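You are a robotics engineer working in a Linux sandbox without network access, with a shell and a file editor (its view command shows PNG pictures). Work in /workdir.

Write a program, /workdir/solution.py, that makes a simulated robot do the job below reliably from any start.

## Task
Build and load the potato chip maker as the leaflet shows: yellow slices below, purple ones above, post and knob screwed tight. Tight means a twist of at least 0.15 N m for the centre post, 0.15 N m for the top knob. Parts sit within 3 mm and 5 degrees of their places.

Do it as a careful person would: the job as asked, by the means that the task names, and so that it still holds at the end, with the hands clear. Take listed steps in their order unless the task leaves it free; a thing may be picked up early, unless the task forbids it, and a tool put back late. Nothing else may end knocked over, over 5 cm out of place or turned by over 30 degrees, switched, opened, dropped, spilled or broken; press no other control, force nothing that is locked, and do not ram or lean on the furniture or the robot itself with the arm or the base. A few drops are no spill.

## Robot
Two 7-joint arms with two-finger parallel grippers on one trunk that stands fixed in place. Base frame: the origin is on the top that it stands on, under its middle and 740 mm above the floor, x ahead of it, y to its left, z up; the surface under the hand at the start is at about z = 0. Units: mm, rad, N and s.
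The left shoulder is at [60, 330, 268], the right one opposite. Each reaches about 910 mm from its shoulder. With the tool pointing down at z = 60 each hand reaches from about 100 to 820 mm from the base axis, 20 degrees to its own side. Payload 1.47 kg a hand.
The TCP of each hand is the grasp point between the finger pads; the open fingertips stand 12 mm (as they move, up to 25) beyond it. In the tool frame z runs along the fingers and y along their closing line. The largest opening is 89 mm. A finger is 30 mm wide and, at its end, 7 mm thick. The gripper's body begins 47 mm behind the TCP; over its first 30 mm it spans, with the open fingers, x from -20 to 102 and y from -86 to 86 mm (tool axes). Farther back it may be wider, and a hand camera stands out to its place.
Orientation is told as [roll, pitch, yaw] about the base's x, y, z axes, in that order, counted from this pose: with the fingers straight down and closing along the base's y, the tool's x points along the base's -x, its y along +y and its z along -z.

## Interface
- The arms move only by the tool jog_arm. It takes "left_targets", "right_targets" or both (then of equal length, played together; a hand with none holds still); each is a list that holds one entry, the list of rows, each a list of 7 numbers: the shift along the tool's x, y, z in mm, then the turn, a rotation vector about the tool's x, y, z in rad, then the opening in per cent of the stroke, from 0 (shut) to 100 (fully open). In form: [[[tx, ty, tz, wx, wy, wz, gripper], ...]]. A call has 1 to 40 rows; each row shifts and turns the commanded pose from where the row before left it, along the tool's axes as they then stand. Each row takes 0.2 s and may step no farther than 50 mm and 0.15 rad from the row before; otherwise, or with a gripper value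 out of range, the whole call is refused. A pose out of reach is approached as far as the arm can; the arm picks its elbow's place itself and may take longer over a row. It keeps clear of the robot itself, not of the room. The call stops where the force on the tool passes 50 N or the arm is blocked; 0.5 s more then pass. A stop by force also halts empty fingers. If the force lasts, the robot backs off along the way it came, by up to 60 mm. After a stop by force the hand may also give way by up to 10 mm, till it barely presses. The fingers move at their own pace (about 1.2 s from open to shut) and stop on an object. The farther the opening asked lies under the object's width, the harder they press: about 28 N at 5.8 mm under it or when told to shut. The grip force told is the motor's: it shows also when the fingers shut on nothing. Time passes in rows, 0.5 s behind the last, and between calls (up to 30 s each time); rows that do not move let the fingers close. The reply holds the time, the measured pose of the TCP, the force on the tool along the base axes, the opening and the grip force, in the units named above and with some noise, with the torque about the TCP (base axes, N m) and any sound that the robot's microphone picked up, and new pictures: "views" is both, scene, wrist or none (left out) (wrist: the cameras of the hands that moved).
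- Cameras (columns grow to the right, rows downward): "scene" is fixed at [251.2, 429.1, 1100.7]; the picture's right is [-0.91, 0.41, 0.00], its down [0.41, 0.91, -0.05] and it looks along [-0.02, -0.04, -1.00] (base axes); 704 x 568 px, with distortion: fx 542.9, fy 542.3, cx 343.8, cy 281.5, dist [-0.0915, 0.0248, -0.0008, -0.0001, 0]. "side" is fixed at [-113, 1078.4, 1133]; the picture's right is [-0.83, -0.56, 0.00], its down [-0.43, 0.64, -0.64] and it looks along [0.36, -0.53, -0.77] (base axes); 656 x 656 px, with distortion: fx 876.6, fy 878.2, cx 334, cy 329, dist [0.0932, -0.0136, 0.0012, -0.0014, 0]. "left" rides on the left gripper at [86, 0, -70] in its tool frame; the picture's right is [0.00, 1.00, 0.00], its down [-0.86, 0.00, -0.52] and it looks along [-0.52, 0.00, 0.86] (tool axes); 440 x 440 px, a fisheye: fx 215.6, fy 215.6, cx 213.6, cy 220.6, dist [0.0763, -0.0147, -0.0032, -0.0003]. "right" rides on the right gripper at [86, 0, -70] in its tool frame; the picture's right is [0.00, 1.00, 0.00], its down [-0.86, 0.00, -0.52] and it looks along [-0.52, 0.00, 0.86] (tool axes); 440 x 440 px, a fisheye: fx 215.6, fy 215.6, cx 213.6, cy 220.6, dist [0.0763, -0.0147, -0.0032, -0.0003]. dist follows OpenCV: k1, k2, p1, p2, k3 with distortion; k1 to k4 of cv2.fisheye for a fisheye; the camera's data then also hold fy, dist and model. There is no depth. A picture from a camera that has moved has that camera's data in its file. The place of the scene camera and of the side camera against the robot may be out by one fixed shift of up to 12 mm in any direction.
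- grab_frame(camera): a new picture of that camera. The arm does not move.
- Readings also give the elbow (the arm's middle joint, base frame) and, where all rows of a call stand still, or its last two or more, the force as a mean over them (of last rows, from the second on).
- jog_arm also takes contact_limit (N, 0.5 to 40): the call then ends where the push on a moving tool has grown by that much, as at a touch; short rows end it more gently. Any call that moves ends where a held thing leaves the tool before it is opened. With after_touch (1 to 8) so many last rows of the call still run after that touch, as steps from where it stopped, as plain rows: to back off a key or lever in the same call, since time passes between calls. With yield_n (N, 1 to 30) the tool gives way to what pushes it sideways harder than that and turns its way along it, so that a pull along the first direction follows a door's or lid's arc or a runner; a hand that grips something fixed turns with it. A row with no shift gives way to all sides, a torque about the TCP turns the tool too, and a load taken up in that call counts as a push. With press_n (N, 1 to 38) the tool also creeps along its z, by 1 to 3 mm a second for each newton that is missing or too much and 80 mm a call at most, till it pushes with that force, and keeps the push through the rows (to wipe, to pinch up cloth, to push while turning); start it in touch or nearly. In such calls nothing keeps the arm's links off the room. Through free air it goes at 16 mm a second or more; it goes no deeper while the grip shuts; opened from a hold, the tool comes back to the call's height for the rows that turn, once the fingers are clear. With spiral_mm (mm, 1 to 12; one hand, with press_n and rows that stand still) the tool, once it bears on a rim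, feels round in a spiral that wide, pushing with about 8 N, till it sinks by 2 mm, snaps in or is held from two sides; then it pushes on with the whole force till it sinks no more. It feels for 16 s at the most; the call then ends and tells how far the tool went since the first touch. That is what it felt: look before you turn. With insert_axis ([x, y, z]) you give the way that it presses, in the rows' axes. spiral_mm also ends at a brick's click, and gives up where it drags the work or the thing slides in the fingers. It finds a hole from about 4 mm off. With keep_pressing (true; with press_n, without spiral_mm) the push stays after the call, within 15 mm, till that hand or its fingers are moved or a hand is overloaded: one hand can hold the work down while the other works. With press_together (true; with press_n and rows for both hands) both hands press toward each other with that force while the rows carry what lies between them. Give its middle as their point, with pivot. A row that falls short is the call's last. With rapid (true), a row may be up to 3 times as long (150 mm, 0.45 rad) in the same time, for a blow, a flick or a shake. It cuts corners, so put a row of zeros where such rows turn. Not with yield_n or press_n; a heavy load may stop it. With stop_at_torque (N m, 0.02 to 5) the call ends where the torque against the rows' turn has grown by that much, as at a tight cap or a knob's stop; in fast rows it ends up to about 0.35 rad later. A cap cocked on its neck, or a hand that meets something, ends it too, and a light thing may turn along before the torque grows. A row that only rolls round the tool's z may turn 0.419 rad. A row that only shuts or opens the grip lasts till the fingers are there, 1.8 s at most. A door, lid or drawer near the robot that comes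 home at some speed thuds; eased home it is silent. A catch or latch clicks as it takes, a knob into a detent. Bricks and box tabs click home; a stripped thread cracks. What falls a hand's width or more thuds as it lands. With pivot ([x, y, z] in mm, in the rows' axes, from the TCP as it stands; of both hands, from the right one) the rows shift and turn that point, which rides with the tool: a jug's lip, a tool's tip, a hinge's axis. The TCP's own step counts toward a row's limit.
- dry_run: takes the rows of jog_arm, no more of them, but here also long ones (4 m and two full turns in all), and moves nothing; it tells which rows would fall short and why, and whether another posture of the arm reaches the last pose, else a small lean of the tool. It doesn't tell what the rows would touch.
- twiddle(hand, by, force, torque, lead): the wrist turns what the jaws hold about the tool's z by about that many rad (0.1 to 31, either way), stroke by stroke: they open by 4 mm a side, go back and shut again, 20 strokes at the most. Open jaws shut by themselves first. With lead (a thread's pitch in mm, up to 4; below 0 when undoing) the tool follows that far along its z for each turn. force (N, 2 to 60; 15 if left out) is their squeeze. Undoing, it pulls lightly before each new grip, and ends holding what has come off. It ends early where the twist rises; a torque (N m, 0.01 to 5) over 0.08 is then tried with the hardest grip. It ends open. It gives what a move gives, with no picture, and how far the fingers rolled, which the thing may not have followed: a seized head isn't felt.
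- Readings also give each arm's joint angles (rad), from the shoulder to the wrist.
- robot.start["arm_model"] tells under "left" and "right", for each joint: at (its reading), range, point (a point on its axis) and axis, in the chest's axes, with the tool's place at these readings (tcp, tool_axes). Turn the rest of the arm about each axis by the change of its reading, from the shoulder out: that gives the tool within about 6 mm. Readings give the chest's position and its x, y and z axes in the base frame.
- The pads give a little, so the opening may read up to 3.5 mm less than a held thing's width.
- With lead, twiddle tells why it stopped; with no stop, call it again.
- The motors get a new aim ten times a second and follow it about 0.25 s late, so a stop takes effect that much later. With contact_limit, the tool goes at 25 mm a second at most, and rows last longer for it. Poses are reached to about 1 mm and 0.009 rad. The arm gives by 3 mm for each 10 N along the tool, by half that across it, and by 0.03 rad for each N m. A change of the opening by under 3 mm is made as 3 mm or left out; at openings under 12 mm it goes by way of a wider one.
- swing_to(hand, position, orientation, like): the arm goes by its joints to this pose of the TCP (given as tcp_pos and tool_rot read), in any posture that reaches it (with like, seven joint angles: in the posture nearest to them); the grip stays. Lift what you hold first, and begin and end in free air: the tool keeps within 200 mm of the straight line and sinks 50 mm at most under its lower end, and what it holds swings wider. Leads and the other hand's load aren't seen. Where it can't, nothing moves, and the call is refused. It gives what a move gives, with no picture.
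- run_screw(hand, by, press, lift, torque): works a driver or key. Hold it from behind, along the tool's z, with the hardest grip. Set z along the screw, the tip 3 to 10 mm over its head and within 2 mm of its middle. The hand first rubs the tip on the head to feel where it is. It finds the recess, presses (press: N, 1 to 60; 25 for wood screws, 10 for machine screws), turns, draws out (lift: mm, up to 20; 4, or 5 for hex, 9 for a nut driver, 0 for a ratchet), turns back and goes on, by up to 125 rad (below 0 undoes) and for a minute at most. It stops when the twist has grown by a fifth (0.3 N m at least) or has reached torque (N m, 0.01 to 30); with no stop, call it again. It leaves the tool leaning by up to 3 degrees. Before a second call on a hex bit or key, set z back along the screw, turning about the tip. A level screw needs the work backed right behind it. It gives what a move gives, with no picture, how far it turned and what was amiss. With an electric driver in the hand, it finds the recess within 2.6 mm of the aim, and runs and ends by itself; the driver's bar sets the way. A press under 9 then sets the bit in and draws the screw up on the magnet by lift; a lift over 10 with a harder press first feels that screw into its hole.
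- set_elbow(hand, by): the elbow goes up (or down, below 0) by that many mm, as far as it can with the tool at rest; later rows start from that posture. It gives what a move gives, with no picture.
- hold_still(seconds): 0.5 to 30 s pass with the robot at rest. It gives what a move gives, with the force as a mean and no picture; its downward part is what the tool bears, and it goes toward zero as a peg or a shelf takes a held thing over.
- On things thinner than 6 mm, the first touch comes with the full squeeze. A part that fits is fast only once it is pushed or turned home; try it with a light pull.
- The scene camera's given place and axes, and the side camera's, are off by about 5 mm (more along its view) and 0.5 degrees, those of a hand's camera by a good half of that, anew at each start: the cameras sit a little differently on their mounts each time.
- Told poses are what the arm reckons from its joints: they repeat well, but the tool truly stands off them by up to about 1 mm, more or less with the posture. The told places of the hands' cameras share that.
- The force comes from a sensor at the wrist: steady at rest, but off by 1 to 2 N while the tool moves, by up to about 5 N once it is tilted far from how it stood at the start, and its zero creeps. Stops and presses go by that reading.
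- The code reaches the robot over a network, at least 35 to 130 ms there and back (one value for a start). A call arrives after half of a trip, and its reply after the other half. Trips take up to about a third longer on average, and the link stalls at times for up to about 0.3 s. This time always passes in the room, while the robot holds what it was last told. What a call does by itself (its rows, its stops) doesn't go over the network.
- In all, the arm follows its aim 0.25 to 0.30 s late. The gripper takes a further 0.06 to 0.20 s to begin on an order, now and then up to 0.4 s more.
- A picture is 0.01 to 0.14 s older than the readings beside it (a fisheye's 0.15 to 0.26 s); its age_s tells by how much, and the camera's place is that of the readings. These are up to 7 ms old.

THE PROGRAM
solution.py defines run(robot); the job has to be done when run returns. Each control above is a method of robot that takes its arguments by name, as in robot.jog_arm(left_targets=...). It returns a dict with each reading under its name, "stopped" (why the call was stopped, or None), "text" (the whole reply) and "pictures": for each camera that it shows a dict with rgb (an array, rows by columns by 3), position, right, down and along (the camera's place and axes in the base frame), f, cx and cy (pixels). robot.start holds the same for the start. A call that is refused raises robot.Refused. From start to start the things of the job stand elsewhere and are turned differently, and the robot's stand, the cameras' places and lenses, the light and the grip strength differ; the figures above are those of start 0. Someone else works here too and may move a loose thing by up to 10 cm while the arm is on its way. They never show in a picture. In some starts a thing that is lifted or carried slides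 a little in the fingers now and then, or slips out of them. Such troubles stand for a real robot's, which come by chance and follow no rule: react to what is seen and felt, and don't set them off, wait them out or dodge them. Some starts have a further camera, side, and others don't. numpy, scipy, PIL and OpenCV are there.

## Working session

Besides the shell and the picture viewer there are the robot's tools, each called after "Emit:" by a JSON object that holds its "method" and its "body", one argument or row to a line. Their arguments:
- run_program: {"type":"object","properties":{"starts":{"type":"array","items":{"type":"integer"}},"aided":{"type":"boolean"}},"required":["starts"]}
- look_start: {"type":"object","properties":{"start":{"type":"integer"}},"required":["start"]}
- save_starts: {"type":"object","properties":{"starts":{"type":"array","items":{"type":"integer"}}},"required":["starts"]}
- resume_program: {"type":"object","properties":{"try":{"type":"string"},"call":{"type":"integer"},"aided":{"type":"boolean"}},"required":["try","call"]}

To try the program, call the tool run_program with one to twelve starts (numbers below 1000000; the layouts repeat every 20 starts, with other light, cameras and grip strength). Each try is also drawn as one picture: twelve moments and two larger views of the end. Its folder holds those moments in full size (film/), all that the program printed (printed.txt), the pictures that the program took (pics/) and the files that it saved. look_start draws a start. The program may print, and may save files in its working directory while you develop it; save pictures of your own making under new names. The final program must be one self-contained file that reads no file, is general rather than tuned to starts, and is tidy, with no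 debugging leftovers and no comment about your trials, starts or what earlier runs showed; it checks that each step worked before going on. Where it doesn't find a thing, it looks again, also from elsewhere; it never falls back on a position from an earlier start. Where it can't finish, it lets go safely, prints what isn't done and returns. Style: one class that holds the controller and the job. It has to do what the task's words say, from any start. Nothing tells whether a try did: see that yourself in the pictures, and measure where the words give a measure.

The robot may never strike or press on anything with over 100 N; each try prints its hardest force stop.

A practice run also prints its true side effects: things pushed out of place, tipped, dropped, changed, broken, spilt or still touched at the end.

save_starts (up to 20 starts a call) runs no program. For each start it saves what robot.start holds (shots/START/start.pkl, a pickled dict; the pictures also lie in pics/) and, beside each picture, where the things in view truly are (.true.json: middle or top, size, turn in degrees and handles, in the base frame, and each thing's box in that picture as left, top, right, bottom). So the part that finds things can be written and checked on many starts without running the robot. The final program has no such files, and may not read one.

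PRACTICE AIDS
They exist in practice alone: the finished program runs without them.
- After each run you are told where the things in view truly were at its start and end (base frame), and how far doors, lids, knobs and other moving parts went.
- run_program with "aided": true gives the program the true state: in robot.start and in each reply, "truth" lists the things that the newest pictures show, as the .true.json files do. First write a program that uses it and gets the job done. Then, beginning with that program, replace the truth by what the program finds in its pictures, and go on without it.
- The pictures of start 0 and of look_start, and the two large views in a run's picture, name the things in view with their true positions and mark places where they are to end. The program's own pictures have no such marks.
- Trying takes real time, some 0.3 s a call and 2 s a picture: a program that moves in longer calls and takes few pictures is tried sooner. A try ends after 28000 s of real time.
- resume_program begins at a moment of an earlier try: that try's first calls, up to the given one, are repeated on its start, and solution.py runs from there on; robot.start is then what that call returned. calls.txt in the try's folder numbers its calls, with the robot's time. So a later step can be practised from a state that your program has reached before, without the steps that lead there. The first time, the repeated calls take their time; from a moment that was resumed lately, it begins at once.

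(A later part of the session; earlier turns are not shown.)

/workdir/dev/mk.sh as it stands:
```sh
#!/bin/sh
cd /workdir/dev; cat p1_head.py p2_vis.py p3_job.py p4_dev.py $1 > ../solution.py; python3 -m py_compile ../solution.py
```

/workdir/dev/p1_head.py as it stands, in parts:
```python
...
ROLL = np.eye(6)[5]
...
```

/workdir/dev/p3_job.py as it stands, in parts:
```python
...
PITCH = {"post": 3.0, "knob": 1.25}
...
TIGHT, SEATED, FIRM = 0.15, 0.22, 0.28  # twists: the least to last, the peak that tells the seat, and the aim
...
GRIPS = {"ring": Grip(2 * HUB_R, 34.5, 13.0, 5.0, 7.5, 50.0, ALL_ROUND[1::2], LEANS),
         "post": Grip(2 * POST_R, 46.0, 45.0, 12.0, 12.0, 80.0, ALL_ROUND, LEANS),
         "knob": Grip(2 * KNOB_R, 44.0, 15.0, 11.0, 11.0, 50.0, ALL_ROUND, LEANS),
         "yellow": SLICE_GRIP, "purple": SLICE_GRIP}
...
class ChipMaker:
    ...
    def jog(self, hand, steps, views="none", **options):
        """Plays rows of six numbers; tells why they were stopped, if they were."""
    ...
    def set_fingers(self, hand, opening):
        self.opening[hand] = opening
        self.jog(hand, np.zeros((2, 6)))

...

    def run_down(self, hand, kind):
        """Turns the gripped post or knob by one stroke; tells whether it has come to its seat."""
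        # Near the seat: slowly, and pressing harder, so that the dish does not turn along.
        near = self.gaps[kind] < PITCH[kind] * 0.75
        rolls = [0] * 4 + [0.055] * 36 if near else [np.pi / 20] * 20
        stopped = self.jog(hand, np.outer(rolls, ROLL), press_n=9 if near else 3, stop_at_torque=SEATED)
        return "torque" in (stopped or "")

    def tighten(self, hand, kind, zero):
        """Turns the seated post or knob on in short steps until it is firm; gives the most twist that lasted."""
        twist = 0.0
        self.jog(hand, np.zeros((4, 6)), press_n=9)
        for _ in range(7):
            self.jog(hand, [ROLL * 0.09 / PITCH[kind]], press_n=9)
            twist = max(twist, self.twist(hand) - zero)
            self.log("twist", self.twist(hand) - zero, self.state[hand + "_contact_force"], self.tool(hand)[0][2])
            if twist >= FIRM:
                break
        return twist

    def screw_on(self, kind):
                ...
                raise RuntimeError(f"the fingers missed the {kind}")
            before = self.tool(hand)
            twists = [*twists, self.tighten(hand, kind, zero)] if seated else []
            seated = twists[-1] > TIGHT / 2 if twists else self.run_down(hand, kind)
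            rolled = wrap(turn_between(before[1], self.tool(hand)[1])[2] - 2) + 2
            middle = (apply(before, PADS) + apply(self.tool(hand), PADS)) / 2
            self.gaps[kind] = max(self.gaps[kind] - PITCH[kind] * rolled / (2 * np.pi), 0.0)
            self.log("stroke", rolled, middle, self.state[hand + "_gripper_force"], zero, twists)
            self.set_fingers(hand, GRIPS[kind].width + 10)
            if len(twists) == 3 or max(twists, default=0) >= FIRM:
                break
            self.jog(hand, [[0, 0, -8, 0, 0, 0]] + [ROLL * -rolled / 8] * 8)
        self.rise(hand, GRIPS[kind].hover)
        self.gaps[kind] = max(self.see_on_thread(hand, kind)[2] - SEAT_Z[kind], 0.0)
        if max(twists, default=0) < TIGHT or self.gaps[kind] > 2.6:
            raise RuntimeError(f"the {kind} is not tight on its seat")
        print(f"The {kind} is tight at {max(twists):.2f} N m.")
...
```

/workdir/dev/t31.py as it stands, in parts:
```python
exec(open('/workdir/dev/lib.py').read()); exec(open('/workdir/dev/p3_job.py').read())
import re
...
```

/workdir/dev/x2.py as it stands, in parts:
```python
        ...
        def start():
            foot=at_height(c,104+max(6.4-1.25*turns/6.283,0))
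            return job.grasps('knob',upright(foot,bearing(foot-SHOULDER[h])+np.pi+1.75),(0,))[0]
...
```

```bash
cd /workdir && cp dev/final_v6.py solution.py; cat $(ls -d runs/*_start919 | tail -1)/out.txt
```

```text
(-1.2, 0) rolled [322.7 250.1 139.8] [-0.7  5.4  8.1] [0.1, -0.07, 0.02] [8, 8, 8, 7, 8] [((323.0, 250.0), (168.0, 0))] [(95.0, -39.0), (124.0, 84.0)]
    before [322.3 248.8 125.5] after [322.7 250.2 124.8] lean 0.3 F [-0.7  5.4  8.1] rolled 3.14 None
    opened [322.7 250.3 124.7] lean 0.2 F [-0.4 -0.1 -0.2]
    back [321.8 248.7 129.1] lean 0.4 F [-0.4 -0.1 -0.7]
(0, 0) rolled [322.6 249.4 139. ] [-5.   1.9  9.8] [0.07, 0.11, 0.02] [8, 8, 8, 7, 8] [((323.0, 250.0), (168.0, 0))] [(95.0, -39.0), (123.0, -96.0)]
    before [322.5 249.4 124.6] after [322.6 249.4 124. ] lean 0.0 F [-5.   1.9  9.8] rolled 3.13 None
    opened [322.5 249.4 124. ] lean 0.0 F [-0.4 -0.4 -0.2]
    back [322.6 249.4 127.7] lean 0.5 F [-0.3 -0.4  0.2]
(2, 0) rolled [321.7 249.5 138.4] [-9.2 -4.9 10.8] [-0.02, 0.1, 0.03] [8, 11, 8, 9, 8] [((322.0, 251.0), (167.0, 0))] [(95.0, -40.0), (123.0, 84.0)]
    before [323.3 251.  124.1] after [321.6 249.5 123.4] lean 0.5 F [-9.2 -4.9 10.8] rolled 3.14 None
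    opened [321.4 249.5 123.3] lean 0.3 F [-0.2 -0.1 -0.2]
    back [322.8 251.8 127.3] lean 0.3 F [-0.2 -0.3  0.1]
(0, 0) rolled [323.1 251.6 138. ] [-3.8  8.1  8.6] [0.18, -0.15, 0.01] [8, 11, 8, 9, 8] [((323.0, 251.0), (167.0, 0))] [(95.0, -41.0), (122.0, -97.0)]
    before [321.8 250.1 123.5] after [323.1 251.6 123. ] lean 0.2 F [-3.8  8.1  8.6] rolled 3.15 None
    opened [323.  251.7 123. ] lean 0.2 F [-0.3  0.  -0.2]
    back [322.4 250.  126.1] lean 0.2 F [ 0.   0.  -0.4]
(-2, 1) rolled [324.  250.9 136.9] [-2.4  7.3  8.6] [0.08, 0.1, 0.01] [8, 11, 9, 9, 8, 8] [((323.0, 249.0), (167.0, 0))] [(95.0, -40.0), (121.0, 83.0)]
    before [322.1 248.5 122.3] after [324.  250.9 121.9] lean 0.2 F [-2.4  7.3  8.6] rolled 3.14 None
    opened [324.  251.1 121.8] lean 0.2 F [-0.5 -0.1 -0.2]
    back [322.  248.9 125.1] lean 0.2 F [-0.6 -0.4 -0.1]
(0, 0) rolled [323.  248.1 137.1] [-3.7 -6.3  8.3] [-0.07, 0.33, 0.02] [8, 11, 9, 9, 8] [((323.0, 249.0), (167.0, 0))] [(95.0, -40.0), (121.0, -97.0)]
    before [323.7 249.9 122.8] after [323.  247.9 122.1] lean 0.6 F [-3.7 -6.3  8.3] rolled 3.15 None
    opened [323.  247.9 122.1] lean 0.5 F [-0.3 -0.3 -0.2]
    back [322.8 250.1 125.5] lean 0.2 F [-0.3 -0.4 -0.2]
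(0, -2) rolled [323.3 248.5 136.9] [-2.3 -2.   8.7] [-0.03, 0.01, 0.02] [8, 11, 9, 9, 8] [((323.0, 249.0), (167.0, 0))] [(95.0, -40.0), (120.0, 83.0)]
    before [322.8 249.6 122.9] after [323.3 248.5 121.9] lean 0.2 F [-2.3 -2.   8.7] rolled 3.14 None
    opened [323.3 248.5 121.9] lean 0.2 F [-0.3 -0.1 -0.2]
    back [320.9 249.6 125.5] lean 0.4 F [-0.3 -0.2 -0.2]
(0, 0) rolled [323.6 249.4 135.5] [-2.9  4.   8.9] [0.08, 0.04, 0.02] [8, 11, 9, 9, 8] [((324.0, 249.0), (167.0, 0))] [(95.0, -40.0), (120.0, -97.0)]
    before [323.3 248.6 121. ] after [323.7 249.4 120.5] lean 0.3 F [-2.9  4.   8.9] rolled 3.15 None
    opened [323.7 249.4 120.4] lean 0.3 F [-0.2 -0.2 -0.4]
    back [323.3 248.6 123.9] lean 0.3 F [-0.4 -0.2 -0.4]
(1.6, 0) rolled [322.7 249.1 135. ] [-9.6 -5.2 10.3] [-0.06, 0.28, 0.03] [8, 11, 9, 11, 8] [((323.0, 251.0), (166.0, 0))] [(95.0, -41.0), (119.0, 82.0)]
    before [324.  250.7 120.5] after [322.6 249.  120. ] lean 0.5 F [-9.6 -5.2 10.3] rolled 3.14 None
    opened [322.5 249.  119.9] lean 0.4 F [-0.2 -0.3 -0.3]
    back [323.9 251.  123.4] lean 0.0 F [-0.3 -0.1  0. ]
(0, 0) rolled [324.1 251.1 134.6] [-1.8  9.4  8.4] [0.32, 0.01, 0.01] [8, 11, 9, 11, 8] [((324.0, 251.0), (165.0, 0))] [(95.0, -42.0), (119.0, -97.0)]
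    before [322.6 249.8 120.5] after [324.1 251.1 119.6] lean 0.2 F [-1.8  9.4  8.4] rolled 3.14 None
    opened [324.1 251.3 119.5] lean 0.2 F [-0.4 -0.3 -0.3]
    back [323.2 249.5 124.3] lean 0.2 F [-0.2 -0.4 -0.4]
(0, 0) rolled [323.7 250.4 133.7] [-5.7  1.7  9.8] [0.07, 0.03, 0.14] [8, 11, 9, 11, 8] [((324.0, 251.0), (165.0, 0))] [(95.0, -42.0), (118.0, 83.0)]
    before [324.1 250.4 119.5] after [323.7 250.4 118.7] lean 0.2 F [-5.7  1.7  9.8] rolled 3.14 None
    opened [323.6 250.5 118.6] lean 0.2 F [-0.3 -0.5 -0.1]
    back [323.4 250.7 122.7] lean 0.3 F [-0.4 -0.3 -0.1]
(0, 0) rolled [324.2 250.7 133.9] [-0.2  0.   0.3] [0.07, -0.05, -0.05] [8, 11, 9, 11, 8] [((324.0, 251.0), (165.0, 0))] [(95.0, -38.0), (118.0, 76.0)]
    before [324.1 250.8 118.9] after [324.2 250.8 118.9] lean 0.3 F [-0.2  0.   0.3] rolled 0.13 stopped in row 7 (left hand): the torque grew by the amount asked; the commanded pose is now the measured one
    opened [324.1 250.8 118.9] lean 0.3 F [-0.5 -0.5 -0.3]
    back [324.8 250.8 126.6] lean 0.4 F [-0.2 -0.7 -0.1]
(0, 0) rolled [324.  250.6 133.5] [-2.  -0.7 -0.3] [-0.01, -0.06, -0.12] [8, 11, 9, 11, 8] [((324.0, 251.0), (165.0, 0))] [(95.0, -40.0), (118.0, 67.0)]
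    before [324.  250.6 118.6] after [324.  250.5 118.5] lean 0.4 F [-2.  -0.7 -0.3] rolled 0.12 stopped in row 7 (left hand): the torque grew by the amount asked; the commanded pose is now the measured one
    opened [323.9 250.5 118.4] lean 0.4 F [-0.6 -0.3 -0.2]
    back [323.4 250.8 126.6] lean 0.4 F [-0.5 -0.2  0.3]
end [323.5 250.9 141.6] [-0.5 -0.2  0.3] [0.01, -0.07, -0.01] [8, 11, 9, 11, 8] [((324.0, 251.0), (165.0, 0))] [(95.0, -40.0), (118.0, 67.0)]
```

```bash
cd /workdir && cp dev/p3_job.py dev/p3_v10.bak && python3 - <<'EOF'
p='dev/p3_job.py'; s=open(p).read()
i=s.index('    def run_down'); j=s.index('    def tighten')
print(s[i:j])
s=s[:i]+'''    def run_down(self, hand, kind):
        """Turns the gripped post or knob by one stroke, slowly near its seat; tells whether it has come to that."""
        # Pressing keeps the dish from turning along; giving way keeps it from rocking, which would tip the slices.
        near = self.gaps[kind] < PITCH[kind] * 0.75
        rolls, give = ([0.055] * 36, {}) if near else ([np.pi / 20] * 20, {"yield_n": 2})
        stopped = self.jog(hand, np.outer([0] * 4 + rolls, ROLL), press_n=9, stop_at_torque=SEATED, **give)
        return "torque" in (stopped or "")

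'''+s[j:]
assert s.count('self.set_fingers(hand, GRIPS[kind].width + 10)')==1
s=s.replace('self.set_fingers(hand, GRIPS[kind].width + 10)','self.set_fingers(hand, GRIPS[kind].opening)')
open(p,'w').write(s)
EOF
cat > dev/h_end.py <<'EOF'


def dev_hook(job):
    spy = job.robot
    def truth():
        seen = {}
        for camera in [c for c in ('scene', 'side', 'left', 'right') if c in spy.start['pictures']]:
            for t in spy.r.grab_frame(camera=camera)['truth']: seen[t['name'][:6], round(t['centre'][0] / 8), round(t['centre'][1] / 8), t['centre'][2]] = t
        return list(seen.values())
    def summary(tag):
        T = truth()
        print(tag, 'yellow', [t['tilt'] for t in T if 'yellow' in t['name']], 'purple', [t['tilt'] for t in T if 'purple' in t['name'] and t['centre'][2] > 60],
              [(t['name'][-4:], *map(int, t['centre']), int(t['yaw'])) for t in T if t['name'][-4:] in ('dish', 'knob', 'ring') and t['centre'][2] > 15])
    def watch(s, name, k, d):
        if name == 'jog_arm' and ('press_n' in k or job.gaps and not job.held and not job.filled[1]):
            hand = 'left' if 'left_targets' in k else 'right'
            rows = np.array(k[hand + '_targets'][0])
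            if abs(rows[:, 5].sum()) > 0.02 and d[hand + '_tcp_pos'][2] < 150:
                print(f'[{s.n}] {hand} n={len(rows)} roll={rows[:, 5].sum():.2f} tcp={d[hand + "_tcp_pos"]} F={d[hand + "_contact_force"]} M={d[hand + "_moment"]}', file=s.f)
    spy.watch = watch
    screw_on, run = job.screw_on, job.run
    def screw(kind):
        screw_on(kind); summary(kind)
    def whole():
        run(); summary('end')
    job.screw_on, job.run = screw, whole
    screw.__name__ = 'screw_on'
EOF
sh dev/mk.sh h_end.py && echo built
```

```text
    def run_down(self, hand, kind):
        """Turns the gripped post or knob by one stroke; tells whether it has come to its seat."""
        # Near the seat: slowly, and pressing harder, so that the dish does not turn along.
        near = self.gaps[kind] < PITCH[kind] * 0.75
        rolls = [0] * 4 + [0.055] * 36 if near else [np.pi / 20] * 20
        stopped = self.jog(hand, np.outer(rolls, ROLL), press_n=9 if near else 3, stop_at_torque=SEATED)
        return "torque" in (stopped or "")


built
```

Emit:
{"method": "run_program", "body": {
  "starts": [919,920,921,922,923,926,927,931],
  "aided": true
}}

```text
start 919: the program ran to its end; ended at 924 s after 595 calls; force stops 0; side effects: none; picture: runs/110_start919/film.png
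truly, at the start (base frame, mm): drip dish middle [324.0, 249.0, 21.0], turned 168.0 degrees; slotted ring middle [233.0, -208.0, 13.0], turned -94.0 degrees; yellow potato slice middle [232.0, 548.0, 28.0], turned -84.0 degrees; yellow potato slice middle [275.0, 553.0, 28.0], turned -84.0 degrees; yellow potato slice middle [319.0, 557.0, 28.0], turned -84.0 degrees; yellow potato slice middle [363.0, 562.0, 28.0], turned -84.0 degrees; yellow potato slice middle [407.0, 566.0, 28.0], turned -84.0 degrees; yellow potato slice middle [450.0, 571.0, 28.0], turned -84.0 degrees; slotted ring middle [390.0, -129.0, 13.0], turned -94.0 degrees; purple potato slice middle [223.0, 628.0, 28.0], turned -84.0 degrees; purple potato slice middle [267.0, 632.0, 28.0], turned -84.0 degrees; purple potato slice middle [311.0, 637.0, 28.0], turned -84.0 degrees; purple potato slice middle [355.0, 641.0, 28.0], turned -84.0 degrees; purple potato slice middle [399.0, 646.0, 28.0], turned -84.0 degrees; purple potato slice middle [442.0, 650.0, 28.0], turned -84.0 degrees; centre post middle [395.0, -260.0, 49.0], turned 86.0 degrees
truly, at the end (base frame, mm): drip dish middle [322.0, 248.0, 21.0], turned 168.0 degrees; slotted ring middle [323.0, 248.0, 95.0], turned -44.0 degrees; yellow potato slice middle [358.0, 212.0, 35.0], turned 134.0 degrees; yellow potato slice middle [309.0, 199.0, 35.0], turned 74.0 degrees; yellow potato slice middle [338.0, 297.0, 35.0], turned -106.0 degrees; yellow potato slice middle [276.0, 236.0, 35.0], turned -166.0 degrees; yellow potato slice middle [291.0, 283.0, 35.0], turned 134.0 degrees; slotted ring middle [323.0, 248.0, 19.0], turned -46.0 degrees; purple potato slice middle [359.0, 213.0, 111.0], turned 136.0 degrees; purple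 potato slice middle [373.0, 261.0, 111.0], turned -165.0 degrees; purple potato slice middle [311.0, 198.0, 111.0], turned 75.0 degrees; purple potato slice middle [336.0, 297.0, 111.0], turned -105.0 degrees; purple potato slice middle [275.0, 235.0, 111.0], turned -165.0 degrees; purple potato slice middle [288.0, 282.0, 111.0], turned 136.0 degrees; top knob middle [322.0, 248.0, 118.0], turned 72.0 degrees
Setback: the yellow slice slipped out of the fingers.
Setback: the yellow slice slipped out of the fingers.
The post is tight at 0.38 N m.
post yellow [8, 8, 8, 8, 8, 7] purple [] [('dish', 322, 249, 21, 168), ('ring', 323, 248, 19, -46)]
The knob is tight at 0.31 N m.
knob yellow [8, 8, 8, 8, 8, 8] purple [] [('dish', 322, 248, 21, 168), ('ring', 323, 248, 95, -44), ('ring', 323, 248, 19, -46), ('knob', 322, 248, 118, 72)]
Setback: the purple slice slipped out of the fingers.
end yellow [8, 8, 8, 8, 8] purple [8, 8, 7, 8, 8, 8] [('dish', 322, 248, 21, 168), ('ring', 323, 248, 95, -44), ('ring', 323, 248, 19, -46), ('knob', 322, 248, 118, 72)]

start 920: the program ran to its end; ended at 901 s after 591 calls; force stops 0; side effects: none; picture: runs/110_start920/film.png
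truly, at the start (base frame, mm): drip dish middle [322.0, 311.0, 21.0], turned 58.0 degrees; slotted ring middle [239.0, -54.0, 13.0], turned -89.0 degrees; yellow potato slice middle [214.0, 578.0, 28.0], turned -93.0 degrees; yellow potato slice middle [258.0, 576.0, 28.0], turned -93.0 degrees; yellow potato slice middle [302.0, 574.0, 28.0], turned -93.0 degrees; yellow potato slice middle [345.0, 571.0, 28.0], turned -93.0 degrees; yellow potato slice middle [389.0, 569.0, 28.0], turned -93.0 degrees; yellow potato slice middle [433.0, 567.0, 28.0], turned -93.0 degrees; slotted ring middle [389.0, 37.0, 13.0], turned -89.0 degrees; purple potato slice middle [218.0, 658.0, 28.0], turned -93.0 degrees; purple potato slice middle [262.0, 656.0, 28.0], turned -93.0 degrees; purple potato slice middle [306.0, 654.0, 28.0], turned -93.0 degrees; purple potato slice middle [350.0, 651.0, 28.0], turned -93.0 degrees; purple potato slice middle [394.0, 649.0, 28.0], turned -93.0 degrees; purple potato slice middle [438.0, 646.0, 28.0], turned -93.0 degrees; centre post middle [405.0, -93.0, 49.0], turned 91.0 degrees
truly, at the end (base frame, mm): drip dish middle [322.0, 312.0, 21.0], turned 59.0 degrees; slotted ring middle [323.0, 312.0, 19.0], turned -32.0 degrees; yellow potato slice middle [366.0, 284.0, 35.0], turned 148.0 degrees; yellow potato slice middle [367.0, 336.0, 35.0], turned -152.0 degrees; yellow potato slice middle [325.0, 362.0, 35.0], turned -93.0 degrees; yellow potato slice middle [279.0, 289.0, 35.0], turned -153.0 degrees; yellow potato slice middle [282.0, 338.0, 35.0], turned 148.0 degrees; slotted ring middle [322.0, 312.0, 95.0], turned -31.0 degrees; purple potato slice middle [366.0, 286.0, 111.0], turned 149.0 degrees; purple potato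 slice middle [366.0, 336.0, 111.0], turned -151.0 degrees; purple potato slice middle [322.0, 260.0, 111.0], turned 89.0 degrees; purple potato slice middle [323.0, 362.0, 111.0], turned -90.0 degrees; purple potato slice middle [280.0, 289.0, 111.0], turned -151.0 degrees; purple potato slice middle [281.0, 337.0, 111.0], turned 149.0 degrees; top knob middle [322.0, 312.0, 118.0], turned 137.0 degrees
The post is tight at 0.39 N m.
post yellow [8, 8, 8, 8, 8, 8] purple [] [('dish', 322, 311, 21, 58), ('ring', 323, 311, 19, -33), ('knob', 223, 76, 18, 91)]
Setback: the fingers missed the ring.
The knob is tight at 0.32 N m.
knob yellow [8, 8, 8, 8, 8] purple [] [('dish', 322, 312, 21, 59), ('ring', 323, 312, 19, -32), ('ring', 322, 312, 95, -31), ('knob', 322, 312, 118, 137)]
Setback: the purple slice slipped out of the fingers.
end yellow [8, 8, 8, 8, 8] purple [8, 37, 8, 8, 7, 8] [('dish', 322, 312, 21, 59), ('ring', 323, 312, 19, -32), ('ring', 322, 312, 95, -31), ('knob', 322, 312, 118, 137)]

start 921: the program ran to its end; ended at 951 s after 628 calls; force stops 0; side effects: none; picture: runs/110_start921/film.png
truly, at the start (base frame, mm): drip dish middle [347.0, 353.0, 21.0], turned 86.0 degrees; slotted ring middle [247.0, -131.0, 13.0], turned -84.0 degrees; yellow potato slice middle [213.0, 646.0, 28.0], turned -104.0 degrees; yellow potato slice middle [255.0, 636.0, 28.0], turned -104.0 degrees; yellow potato slice middle [298.0, 625.0, 28.0], turned -104.0 degrees; yellow potato slice middle [341.0, 614.0, 28.0], turned -104.0 degrees; yellow potato slice middle [383.0, 603.0, 28.0], turned -104.0 degrees; yellow potato slice middle [426.0, 593.0, 28.0], turned -104.0 degrees; slotted ring middle [387.0, -26.0, 13.0], turned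 -84.0 degrees; purple potato slice middle [232.0, 724.0, 28.0], turned -104.0 degrees; purple potato slice middle [275.0, 713.0, 28.0], turned -104.0 degrees; purple potato slice middle [318.0, 702.0, 28.0], turned -104.0 degrees; purple potato slice middle [360.0, 692.0, 28.0], turned -104.0 degrees; purple potato slice middle [403.0, 681.0, 28.0], turned -104.0 degrees; purple potato slice middle [446.0, 670.0, 28.0], turned -104.0 degrees; centre post middle [415.0, -154.0, 49.0], turned 96.0 degrees
truly, at the end (base frame, mm): drip dish middle [345.0, 354.0, 21.0], turned 86.0 degrees; slotted ring middle [345.0, 353.0, 19.0], turned -25.0 degrees; yellow potato slice middle [387.0, 383.0, 35.0], turned -145.0 degrees; yellow potato slice middle [341.0, 404.0, 35.0], turned -85.0 degrees; yellow potato slice middle [306.0, 325.0, 35.0], turned -145.0 degrees; yellow potato slice middle [301.0, 374.0, 35.0], turned 155.0 degrees; slotted ring middle [344.0, 353.0, 95.0], turned -22.0 degrees; purple potato slice middle [392.0, 334.0, 111.0], turned 158.0 degrees; purple potato slice middle [385.0, 385.0, 111.0], turned -141.0 degrees; purple potato slice middle [352.0, 302.0, 111.0], turned 98.0 degrees; purple potato slice middle [337.0, 404.0, 111.0], turned -82.0 degrees; purple potato slice middle [299.0, 372.0, 111.0], turned 158.0 degrees; purple potato slice middle [303.0, 321.0, 111.0], turned 38.0 degrees; top knob middle [345.0, 354.0, 118.0], turned 142.0 degrees
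The post is tight at 0.50 N m.
post yellow [8, 8, 8, 8, 8, 8] purple [] [('dish', 345, 354, 21, 86), ('ring', 345, 353, 19, -25), ('knob', 219, -3, 18, 96)]
The knob is tight at 0.34 N m.
knob yellow [8, 8, 8, 8, 8] purple [] [('dish', 345, 354, 21, 86), ('ring', 345, 353, 19, -25), ('ring', 344, 353, 95, -22), ('knob', 345, 354, 118, 142)]
Setback: the purple slice slipped out of the fingers.
end yellow [8, 8, 8, 8] purple [7, 8, 7, 8, 8, 113] [('dish', 345, 354, 21, 86), ('ring', 345, 353, 19, -25), ('ring', 344, 353, 95, -22), ('knob', 345, 354, 118, 142)]

start 922: the program ran to its end; ended at 1116 s after 689 calls; force stops 0; side effects: none; picture: runs/110_start922/film.png
truly, at the start (base frame, mm): drip dish middle [326.0, -33.0, 21.0], turned -166.0 degrees; slotted ring middle [243.0, -446.0, 13.0], turned -79.0 degrees; yellow potato slice middle [217.0, 249.0, 28.0], turned -85.0 degrees; yellow potato slice middle [261.0, 252.0, 28.0], turned -85.0 degrees; yellow potato slice middle [305.0, 256.0, 28.0], turned -85.0 degrees; yellow potato slice middle [349.0, 260.0, 28.0], turned -85.0 degrees; yellow potato slice middle [393.0, 263.0, 28.0], turned -85.0 degrees; yellow potato slice middle [436.0, 267.0, 28.0], turned -85.0 degrees; slotted ring middle [373.0, -328.0, 13.0], turned -79.0 degrees; purple potato slice middle [210.0, 328.0, 28.0], turned -85.0 degrees; purple potato slice middle [254.0, 332.0, 28.0], turned -85.0 degrees; purple potato slice middle [298.0, 336.0, 28.0], turned -85.0 degrees; purple potato slice middle [342.0, 339.0, 28.0], turned -85.0 degrees; purple potato slice middle [386.0, 343.0, 28.0], turned -85.0 degrees; purple potato slice middle [430.0, 347.0, 28.0], turned -85.0 degrees; centre post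 middle [413.0, -453.0, 49.0], turned 101.0 degrees
truly, at the end (base frame, mm): drip dish middle [326.0, -32.0, 21.0], turned -166.0 degrees; slotted ring middle [326.0, -31.0, 19.0], turned 36.0 degrees; yellow potato slice middle [366.0, -3.0, 35.0], turned 36.0 degrees; yellow potato slice middle [286.0, -60.0, 35.0], turned 36.0 degrees; yellow potato slice middle [321.0, 18.0, 35.0], turned -84.0 degrees; yellow potato slice middle [279.0, -11.0, 35.0], turned -24.0 degrees; slotted ring middle [326.0, -32.0, 95.0], turned -24.0 degrees; purple potato slice middle [373.0, -53.0, 111.0], turned 156.0 degrees; purple potato slice middle [366.0, -2.0, 111.0], turned 36.0 degrees; purple potato slice middle [330.0, -82.0, 111.0], turned 96.0 degrees; purple potato slice middle [284.0, -61.0, 111.0], turned 36.0 degrees; purple potato slice middle [320.0, 19.0, 111.0], turned -84.0 degrees; purple potato slice middle [279.0, -10.0, 111.0], turned -24.0 degrees; top knob middle [326.0, -32.0, 118.0], turned -177.0 degrees
Setback: the yellow slice slipped out of the fingers.
The post is tight at 0.33 N m.
post yellow [23, 23, 8, 8, 8, 8] purple [] [('dish', 326, -32, 21, -166), ('ring', 326, -31, 19, 36)]
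Setback: the fingers missed the knob.
The knob is tight at 0.33 N m.
knob yellow [23, 23, 8, 8, 8, 8] purple [] [('dish', 326, -32, 21, -166), ('ring', 326, -31, 19, 36), ('ring', 326, -32, 95, -24), ('knob', 326, -32, 118, -177)]
Setback: the purple slice slipped out of the fingers.
end yellow [8, 8, 8, 8] purple [37, 23, 8, 8, 8, 8] [('dish', 326, -32, 21, -166), ('ring', 326, -31, 19, 36), ('ring', 326, -32, 95, -24), ('knob', 326, -32, 118, -177)]

start 923: the program ran to its end; ended at 870 s after 574 calls; force stops 0; side effects: none; picture: runs/110_start923/film.png
truly, at the start (base frame, mm): drip dish middle [284.0, 331.0, 21.0], turned -132.0 degrees; slotted ring middle [180.0, -161.0, 13.0], turned -89.0 degrees; yellow potato slice middle [178.0, 624.0, 28.0], turned -96.0 degrees; yellow potato slice middle [222.0, 619.0, 28.0], turned -96.0 degrees; yellow potato slice middle [266.0, 615.0, 28.0], turned -96.0 degrees; yellow potato slice middle [309.0, 610.0, 28.0], turned -96.0 degrees; yellow potato slice middle [353.0, 606.0, 28.0], turned -96.0 degrees; yellow potato slice middle [397.0, 601.0, 28.0], turned -96.0 degrees; slotted ring middle [329.0, -68.0, 13.0], turned -89.0 degrees; purple potato slice middle [186.0, 703.0, 28.0], turned -96.0 degrees; purple potato slice middle [230.0, 699.0, 28.0], turned -96.0 degrees; purple potato slice middle [274.0, 694.0, 28.0], turned -96.0 degrees; purple potato slice middle [318.0, 690.0, 28.0], turned -96.0 degrees; purple potato slice middle [361.0, 685.0, 28.0], turned -96.0 degrees; purple potato slice middle [405.0, 681.0, 28.0], turned -96.0 degrees; centre post middle [346.0, -198.0, 49.0], turned 91.0 degrees
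truly, at the end (base frame, mm): drip dish middle [284.0, 332.0, 21.0], turned -132.0 degrees; slotted ring middle [284.0, 332.0, 95.0], turned -86.0 degrees; yellow potato slice middle [328.0, 308.0, 35.0], turned 152.0 degrees; yellow potato slice middle [327.0, 359.0, 35.0], turned -150.0 degrees; yellow potato slice middle [282.0, 383.0, 35.0], turned -89.0 degrees; yellow potato slice middle [287.0, 282.0, 35.0], turned 90.0 degrees; yellow potato slice middle [239.0, 359.0, 35.0], turned 150.0 degrees; yellow potato slice middle [239.0, 306.0, 35.0], turned -149.0 degrees; slotted ring middle [284.0, 333.0, 19.0], turned -29.0 degrees; purple potato slice middle [330.0, 310.0, 111.0], turned 154.0 degrees; purple potato slice middle [326.0, 360.0, 111.0], turned -146.0 degrees; purple potato slice middle [288.0, 283.0, 111.0], turned 94.0 degrees; purple potato slice middle [280.0, 382.0, 111.0], turned -86.0 degrees; purple potato slice middle [243.0, 305.0, 111.0], turned -146.0 degrees; purple potato slice middle [241.0, 354.0, 111.0], turned 153.0 degrees; top knob middle [284.0, 332.0, 118.0], turned 110.0 degrees
The post is tight at 0.30 N m.
post yellow [8, 8, 8, 8, 8, 9] purple [] [('dish', 284, 331, 21, -132), ('ring', 284, 332, 19, -29)]
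The knob is tight at 0.30 N m.
knob yellow [8, 8, 8, 11, 9, 8] purple [] [('dish', 284, 332, 21, -132), ('ring', 284, 332, 95, -86), ('ring', 284, 333, 19, -29), ('knob', 284, 332, 118, 110)]
Setback: the purple slice slipped out of the fingers.
end yellow [8, 8, 8, 11, 9, 8] purple [8, 8, 8, 8, 8, 8] [('dish', 284, 332, 21, -132), ('ring', 284, 332, 95, -86), ('ring', 284, 333, 19, -29), ('knob', 284, 332, 118, 110)]

start 926: the program ran to its end; ended at 987 s after 600 calls; force stops 0; side effects: none; picture: runs/110_start926/film.png
truly, at the start (base frame, mm): drip dish middle [289.0, -122.0, 21.0], turned 165.0 degrees; slotted ring middle [158.0, -586.0, 13.0], turned -104.0 degrees; yellow potato slice middle [190.0, 77.0, 28.0], turned -92.0 degrees; yellow potato slice middle [234.0, 75.0, 28.0], turned -92.0 degrees; yellow potato slice middle [278.0, 74.0, 28.0], turned -92.0 degrees; yellow potato slice middle [322.0, 73.0, 28.0], turned -92.0 degrees; yellow potato slice middle [366.0, 72.0, 28.0], turned -92.0 degrees; yellow potato slice middle [410.0, 71.0, 28.0], turned -92.0 degrees; slotted ring middle [325.0, -535.0, 13.0], turned -104.0 degrees; purple potato slice middle [192.0, 157.0, 28.0], turned -92.0 degrees; purple potato slice middle [236.0, 155.0, 28.0], turned -92.0 degrees; purple potato slice middle [280.0, 154.0, 28.0], turned -92.0 degrees; purple potato slice middle [324.0, 153.0, 28.0], turned -92.0 degrees; purple potato slice middle [368.0, 152.0, 28.0], turned -92.0 degrees; purple potato slice middle [412.0, 151.0, 28.0], turned -92.0 degrees; centre post middle [308.0, -665.0, 49.0], turned 76.0 degrees
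truly, at the end (base frame, mm): drip dish middle [287.0, -121.0, 21.0], turned 166.0 degrees; slotted ring middle [288.0, -121.0, 19.0], turned 27.0 degrees; yellow potato slice middle [286.0, -169.0, 35.0], turned -92.0 degrees; slotted ring middle [287.0, -121.0, 95.0], turned -32.0 degrees; purple potato slice middle [286.0, -169.0, 111.0], turned -92.0 degrees; purple potato slice middle [328.0, -147.0, 111.0], turned -32.0 degrees; purple potato slice middle [241.0, -145.0, 111.0], turned 27.0 degrees; purple potato slice middle [330.0, -98.0, 111.0], turned 27.0 degrees; purple potato slice middle [244.0, -93.0, 111.0], turned -33.0 degrees; purple potato slice middle [290.0, -70.0, 111.0], turned -92.0 degrees; top knob middle [287.0, -121.0, 118.0], turned 153.0 degrees; maze leaflet middle [535.0, -230.0, 833.0], turned -90.0 degrees
The post is tight at 0.36 N m.
post yellow [8, 7, 8, 8, 8, 8] purple [] [('dish', 288, -121, 21, 166), ('ring', 288, -121, 19, 27)]
The knob is tight at 0.31 N m.
knob yellow [8, 7, 8, 8, 8, 8] purple [] [('dish', 287, -121, 21, 166), ('ring', 288, -121, 19, 27), ('ring', 287, -121, 95, -32), ('knob', 287, -121, 118, 153)]
end yellow [7] purple [6, 6, 7, 6, 6, 8] [('dish', 287, -121, 21, 166), ('ring', 288, -121, 19, 27), ('ring', 287, -121, 95, -32), ('knob', 287, -121, 118, 153)]

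start 927: the program ran to its end; ended at 957 s after 595 calls; force stops 0; side effects: none; picture: runs/110_start927/film.png
truly, at the start (base frame, mm): drip dish middle [338.0, -75.0, 21.0], turned -14.0 degrees; slotted ring middle [259.0, -514.0, 13.0], turned -85.0 degrees; yellow potato slice middle [215.0, 209.0, 28.0], turned -83.0 degrees; yellow potato slice middle [259.0, 215.0, 28.0], turned -83.0 degrees; yellow potato slice middle [302.0, 220.0, 28.0], turned -83.0 degrees; yellow potato slice middle [346.0, 226.0, 28.0], turned -83.0 degrees; yellow potato slice middle [390.0, 231.0, 28.0], turned -83.0 degrees; yellow potato slice middle [433.0, 236.0, 28.0], turned -83.0 degrees; slotted ring middle [401.0, -411.0, 13.0], turned -85.0 degrees; purple potato slice middle [205.0, 289.0, 28.0], turned -83.0 degrees; purple potato slice middle [249.0, 294.0, 28.0], turned -83.0 degrees; purple potato slice middle [292.0, 299.0, 28.0], turned -83.0 degrees; purple potato slice middle [336.0, 305.0, 28.0], turned -83.0 degrees; purple potato slice middle [380.0, 310.0, 28.0], turned -83.0 degrees; purple potato slice middle [423.0, 316.0, 28.0], turned -83.0 degrees; centre post middle [427.0, -540.0, 49.0], turned 95.0 degrees
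truly, at the end (base frame, mm): drip dish middle [338.0, -75.0, 21.0], turned -14.0 degrees; slotted ring middle [337.0, -74.0, 19.0], turned 36.0 degrees; yellow potato slice middle [382.0, -94.0, 35.0], turned -24.0 degrees; yellow potato slice middle [295.0, -104.0, 35.0], turned 36.0 degrees; yellow potato slice middle [376.0, -46.0, 35.0], turned 35.0 degrees; yellow potato slice middle [292.0, -53.0, 35.0], turned -25.0 degrees; yellow potato slice middle [332.0, -25.0, 35.0], turned -85.0 degrees; slotted ring middle [338.0, -74.0, 95.0], turned -23.0 degrees; purple potato slice middle [344.0, -125.0, 111.0], turned 97.0 degrees; purple potato slice middle [384.0, -93.0, 111.0], turned -23.0 degrees; purple potato slice middle [296.0, -105.0, 111.0], turned 37.0 degrees; purple potato slice middle [376.0, -45.0, 111.0], turned 37.0 degrees; purple potato slice middle [291.0, -54.0, 111.0], turned -23.0 degrees; purple potato slice middle [332.0, -23.0, 111.0], turned -83.0 degrees; centre post middle [338.0, -75.0, 72.0], turned 145.0 degrees; top knob middle [338.0, -75.0, 118.0], turned 142.0 degrees
The post is tight at 0.35 N m.
post yellow [9, 8, 8, 8, 8, 8] purple [] [('dish', 338, -75, 21, -14), ('ring', 337, -74, 19, 36)]
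Setback: the knob was moved.
The knob is tight at 0.29 N m.
knob yellow [8, 8, 8, 8, 8, 8] purple [] [('dish', 338, -75, 21, -14), ('ring', 337, -74, 19, 36), ('ring', 338, -74, 95, -23), ('knob', 338, -75, 118, 142)]
end yellow [8, 8, 8, 8, 8] purple [37, 23, 6, 8, 8, 8] [('dish', 338, -75, 21, -14), ('ring', 337, -74, 19, 36), ('ring', 338, -74, 95, -23), ('knob', 338, -75, 118, 142)]

start 931: the program ran to its end; ended at 938 s after 597 calls; force stops 0; side effects: none; picture: runs/110_start931/film.png
truly, at the start (base frame, mm): drip dish middle [340.0, 137.0, 21.0], turned 78.0 degrees; slotted ring middle [234.0, -412.0, 13.0], turned -87.0 degrees; yellow potato slice middle [226.0, 325.0, 28.0], turned -88.0 degrees; yellow potato slice middle [270.0, 326.0, 28.0], turned -88.0 degrees; yellow potato slice middle [313.0, 328.0, 28.0], turned -88.0 degrees; yellow potato slice middle [357.0, 329.0, 28.0], turned -88.0 degrees; yellow potato slice middle [401.0, 331.0, 28.0], turned -88.0 degrees; yellow potato slice middle [445.0, 332.0, 28.0], turned -88.0 degrees; slotted ring middle [380.0, -316.0, 13.0], turned -87.0 degrees; purple potato slice middle [223.0, 405.0, 28.0], turned -88.0 degrees; purple potato slice middle [267.0, 406.0, 28.0], turned -88.0 degrees; purple potato slice middle [311.0, 407.0, 28.0], turned -88.0 degrees; purple potato slice middle [355.0, 409.0, 28.0], turned -88.0 degrees; purple potato slice middle [399.0, 410.0, 28.0], turned -88.0 degrees; purple potato slice middle [443.0, 412.0, 28.0], turned -88.0 degrees; centre post middle [401.0, -445.0, 49.0], turned 93.0 degrees
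truly, at the end (base frame, mm): drip dish middle [340.0, 139.0, 21.0], turned 78.0 degrees; slotted ring middle [341.0, 139.0, 19.0], turned -5.0 degrees; yellow potato slice middle [368.0, 180.0, 35.0], turned 55.0 degrees; yellow potato slice middle [320.0, 185.0, 35.0], turned -65.0 degrees; yellow potato slice middle [291.0, 144.0, 35.0], turned -5.0 degrees; slotted ring middle [341.0, 139.0, 95.0], turned -64.0 degrees; purple potato slice middle [389.0, 136.0, 111.0], turned 176.0 degrees; purple potato slice middle [362.0, 95.0, 111.0], turned 116.0 degrees; purple potato slice middle [370.0, 180.0, 111.0], turned -125.0 degrees; purple potato slice middle [313.0, 97.0, 111.0], turned 55.0 degrees; purple potato slice middle [320.0, 184.0, 111.0], turned 115.0 degrees; purple potato slice middle [291.0, 143.0, 111.0], turned 175.0 degrees; top knob middle [340.0, 139.0, 118.0], turned 139.0 degrees
Setback: the fingers met something on their way round the ring.
The post is tight at 0.28 N m.
post yellow [37, 23, 8, 8, 8, 8] purple [] [('dish', 340, 138, 21, 78), ('ring', 341, 138, 19, -5)]
The knob is tight at 0.29 N m.
knob yellow [37, 8, 8, 8, 8] purple [] [('dish', 340, 139, 21, 78), ('ring', 341, 139, 19, -5), ('ring', 341, 139, 95, -65), ('knob', 340, 139, 118, 139)]
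end yellow [8, 8, 8] purple [21, 8, 8, 8, 8, 8] [('dish', 340, 139, 21, 78), ('ring', 341, 139, 19, -5), ('ring', 341, 139, 95, -64), ('knob', 340, 139, 118, 139)]
```

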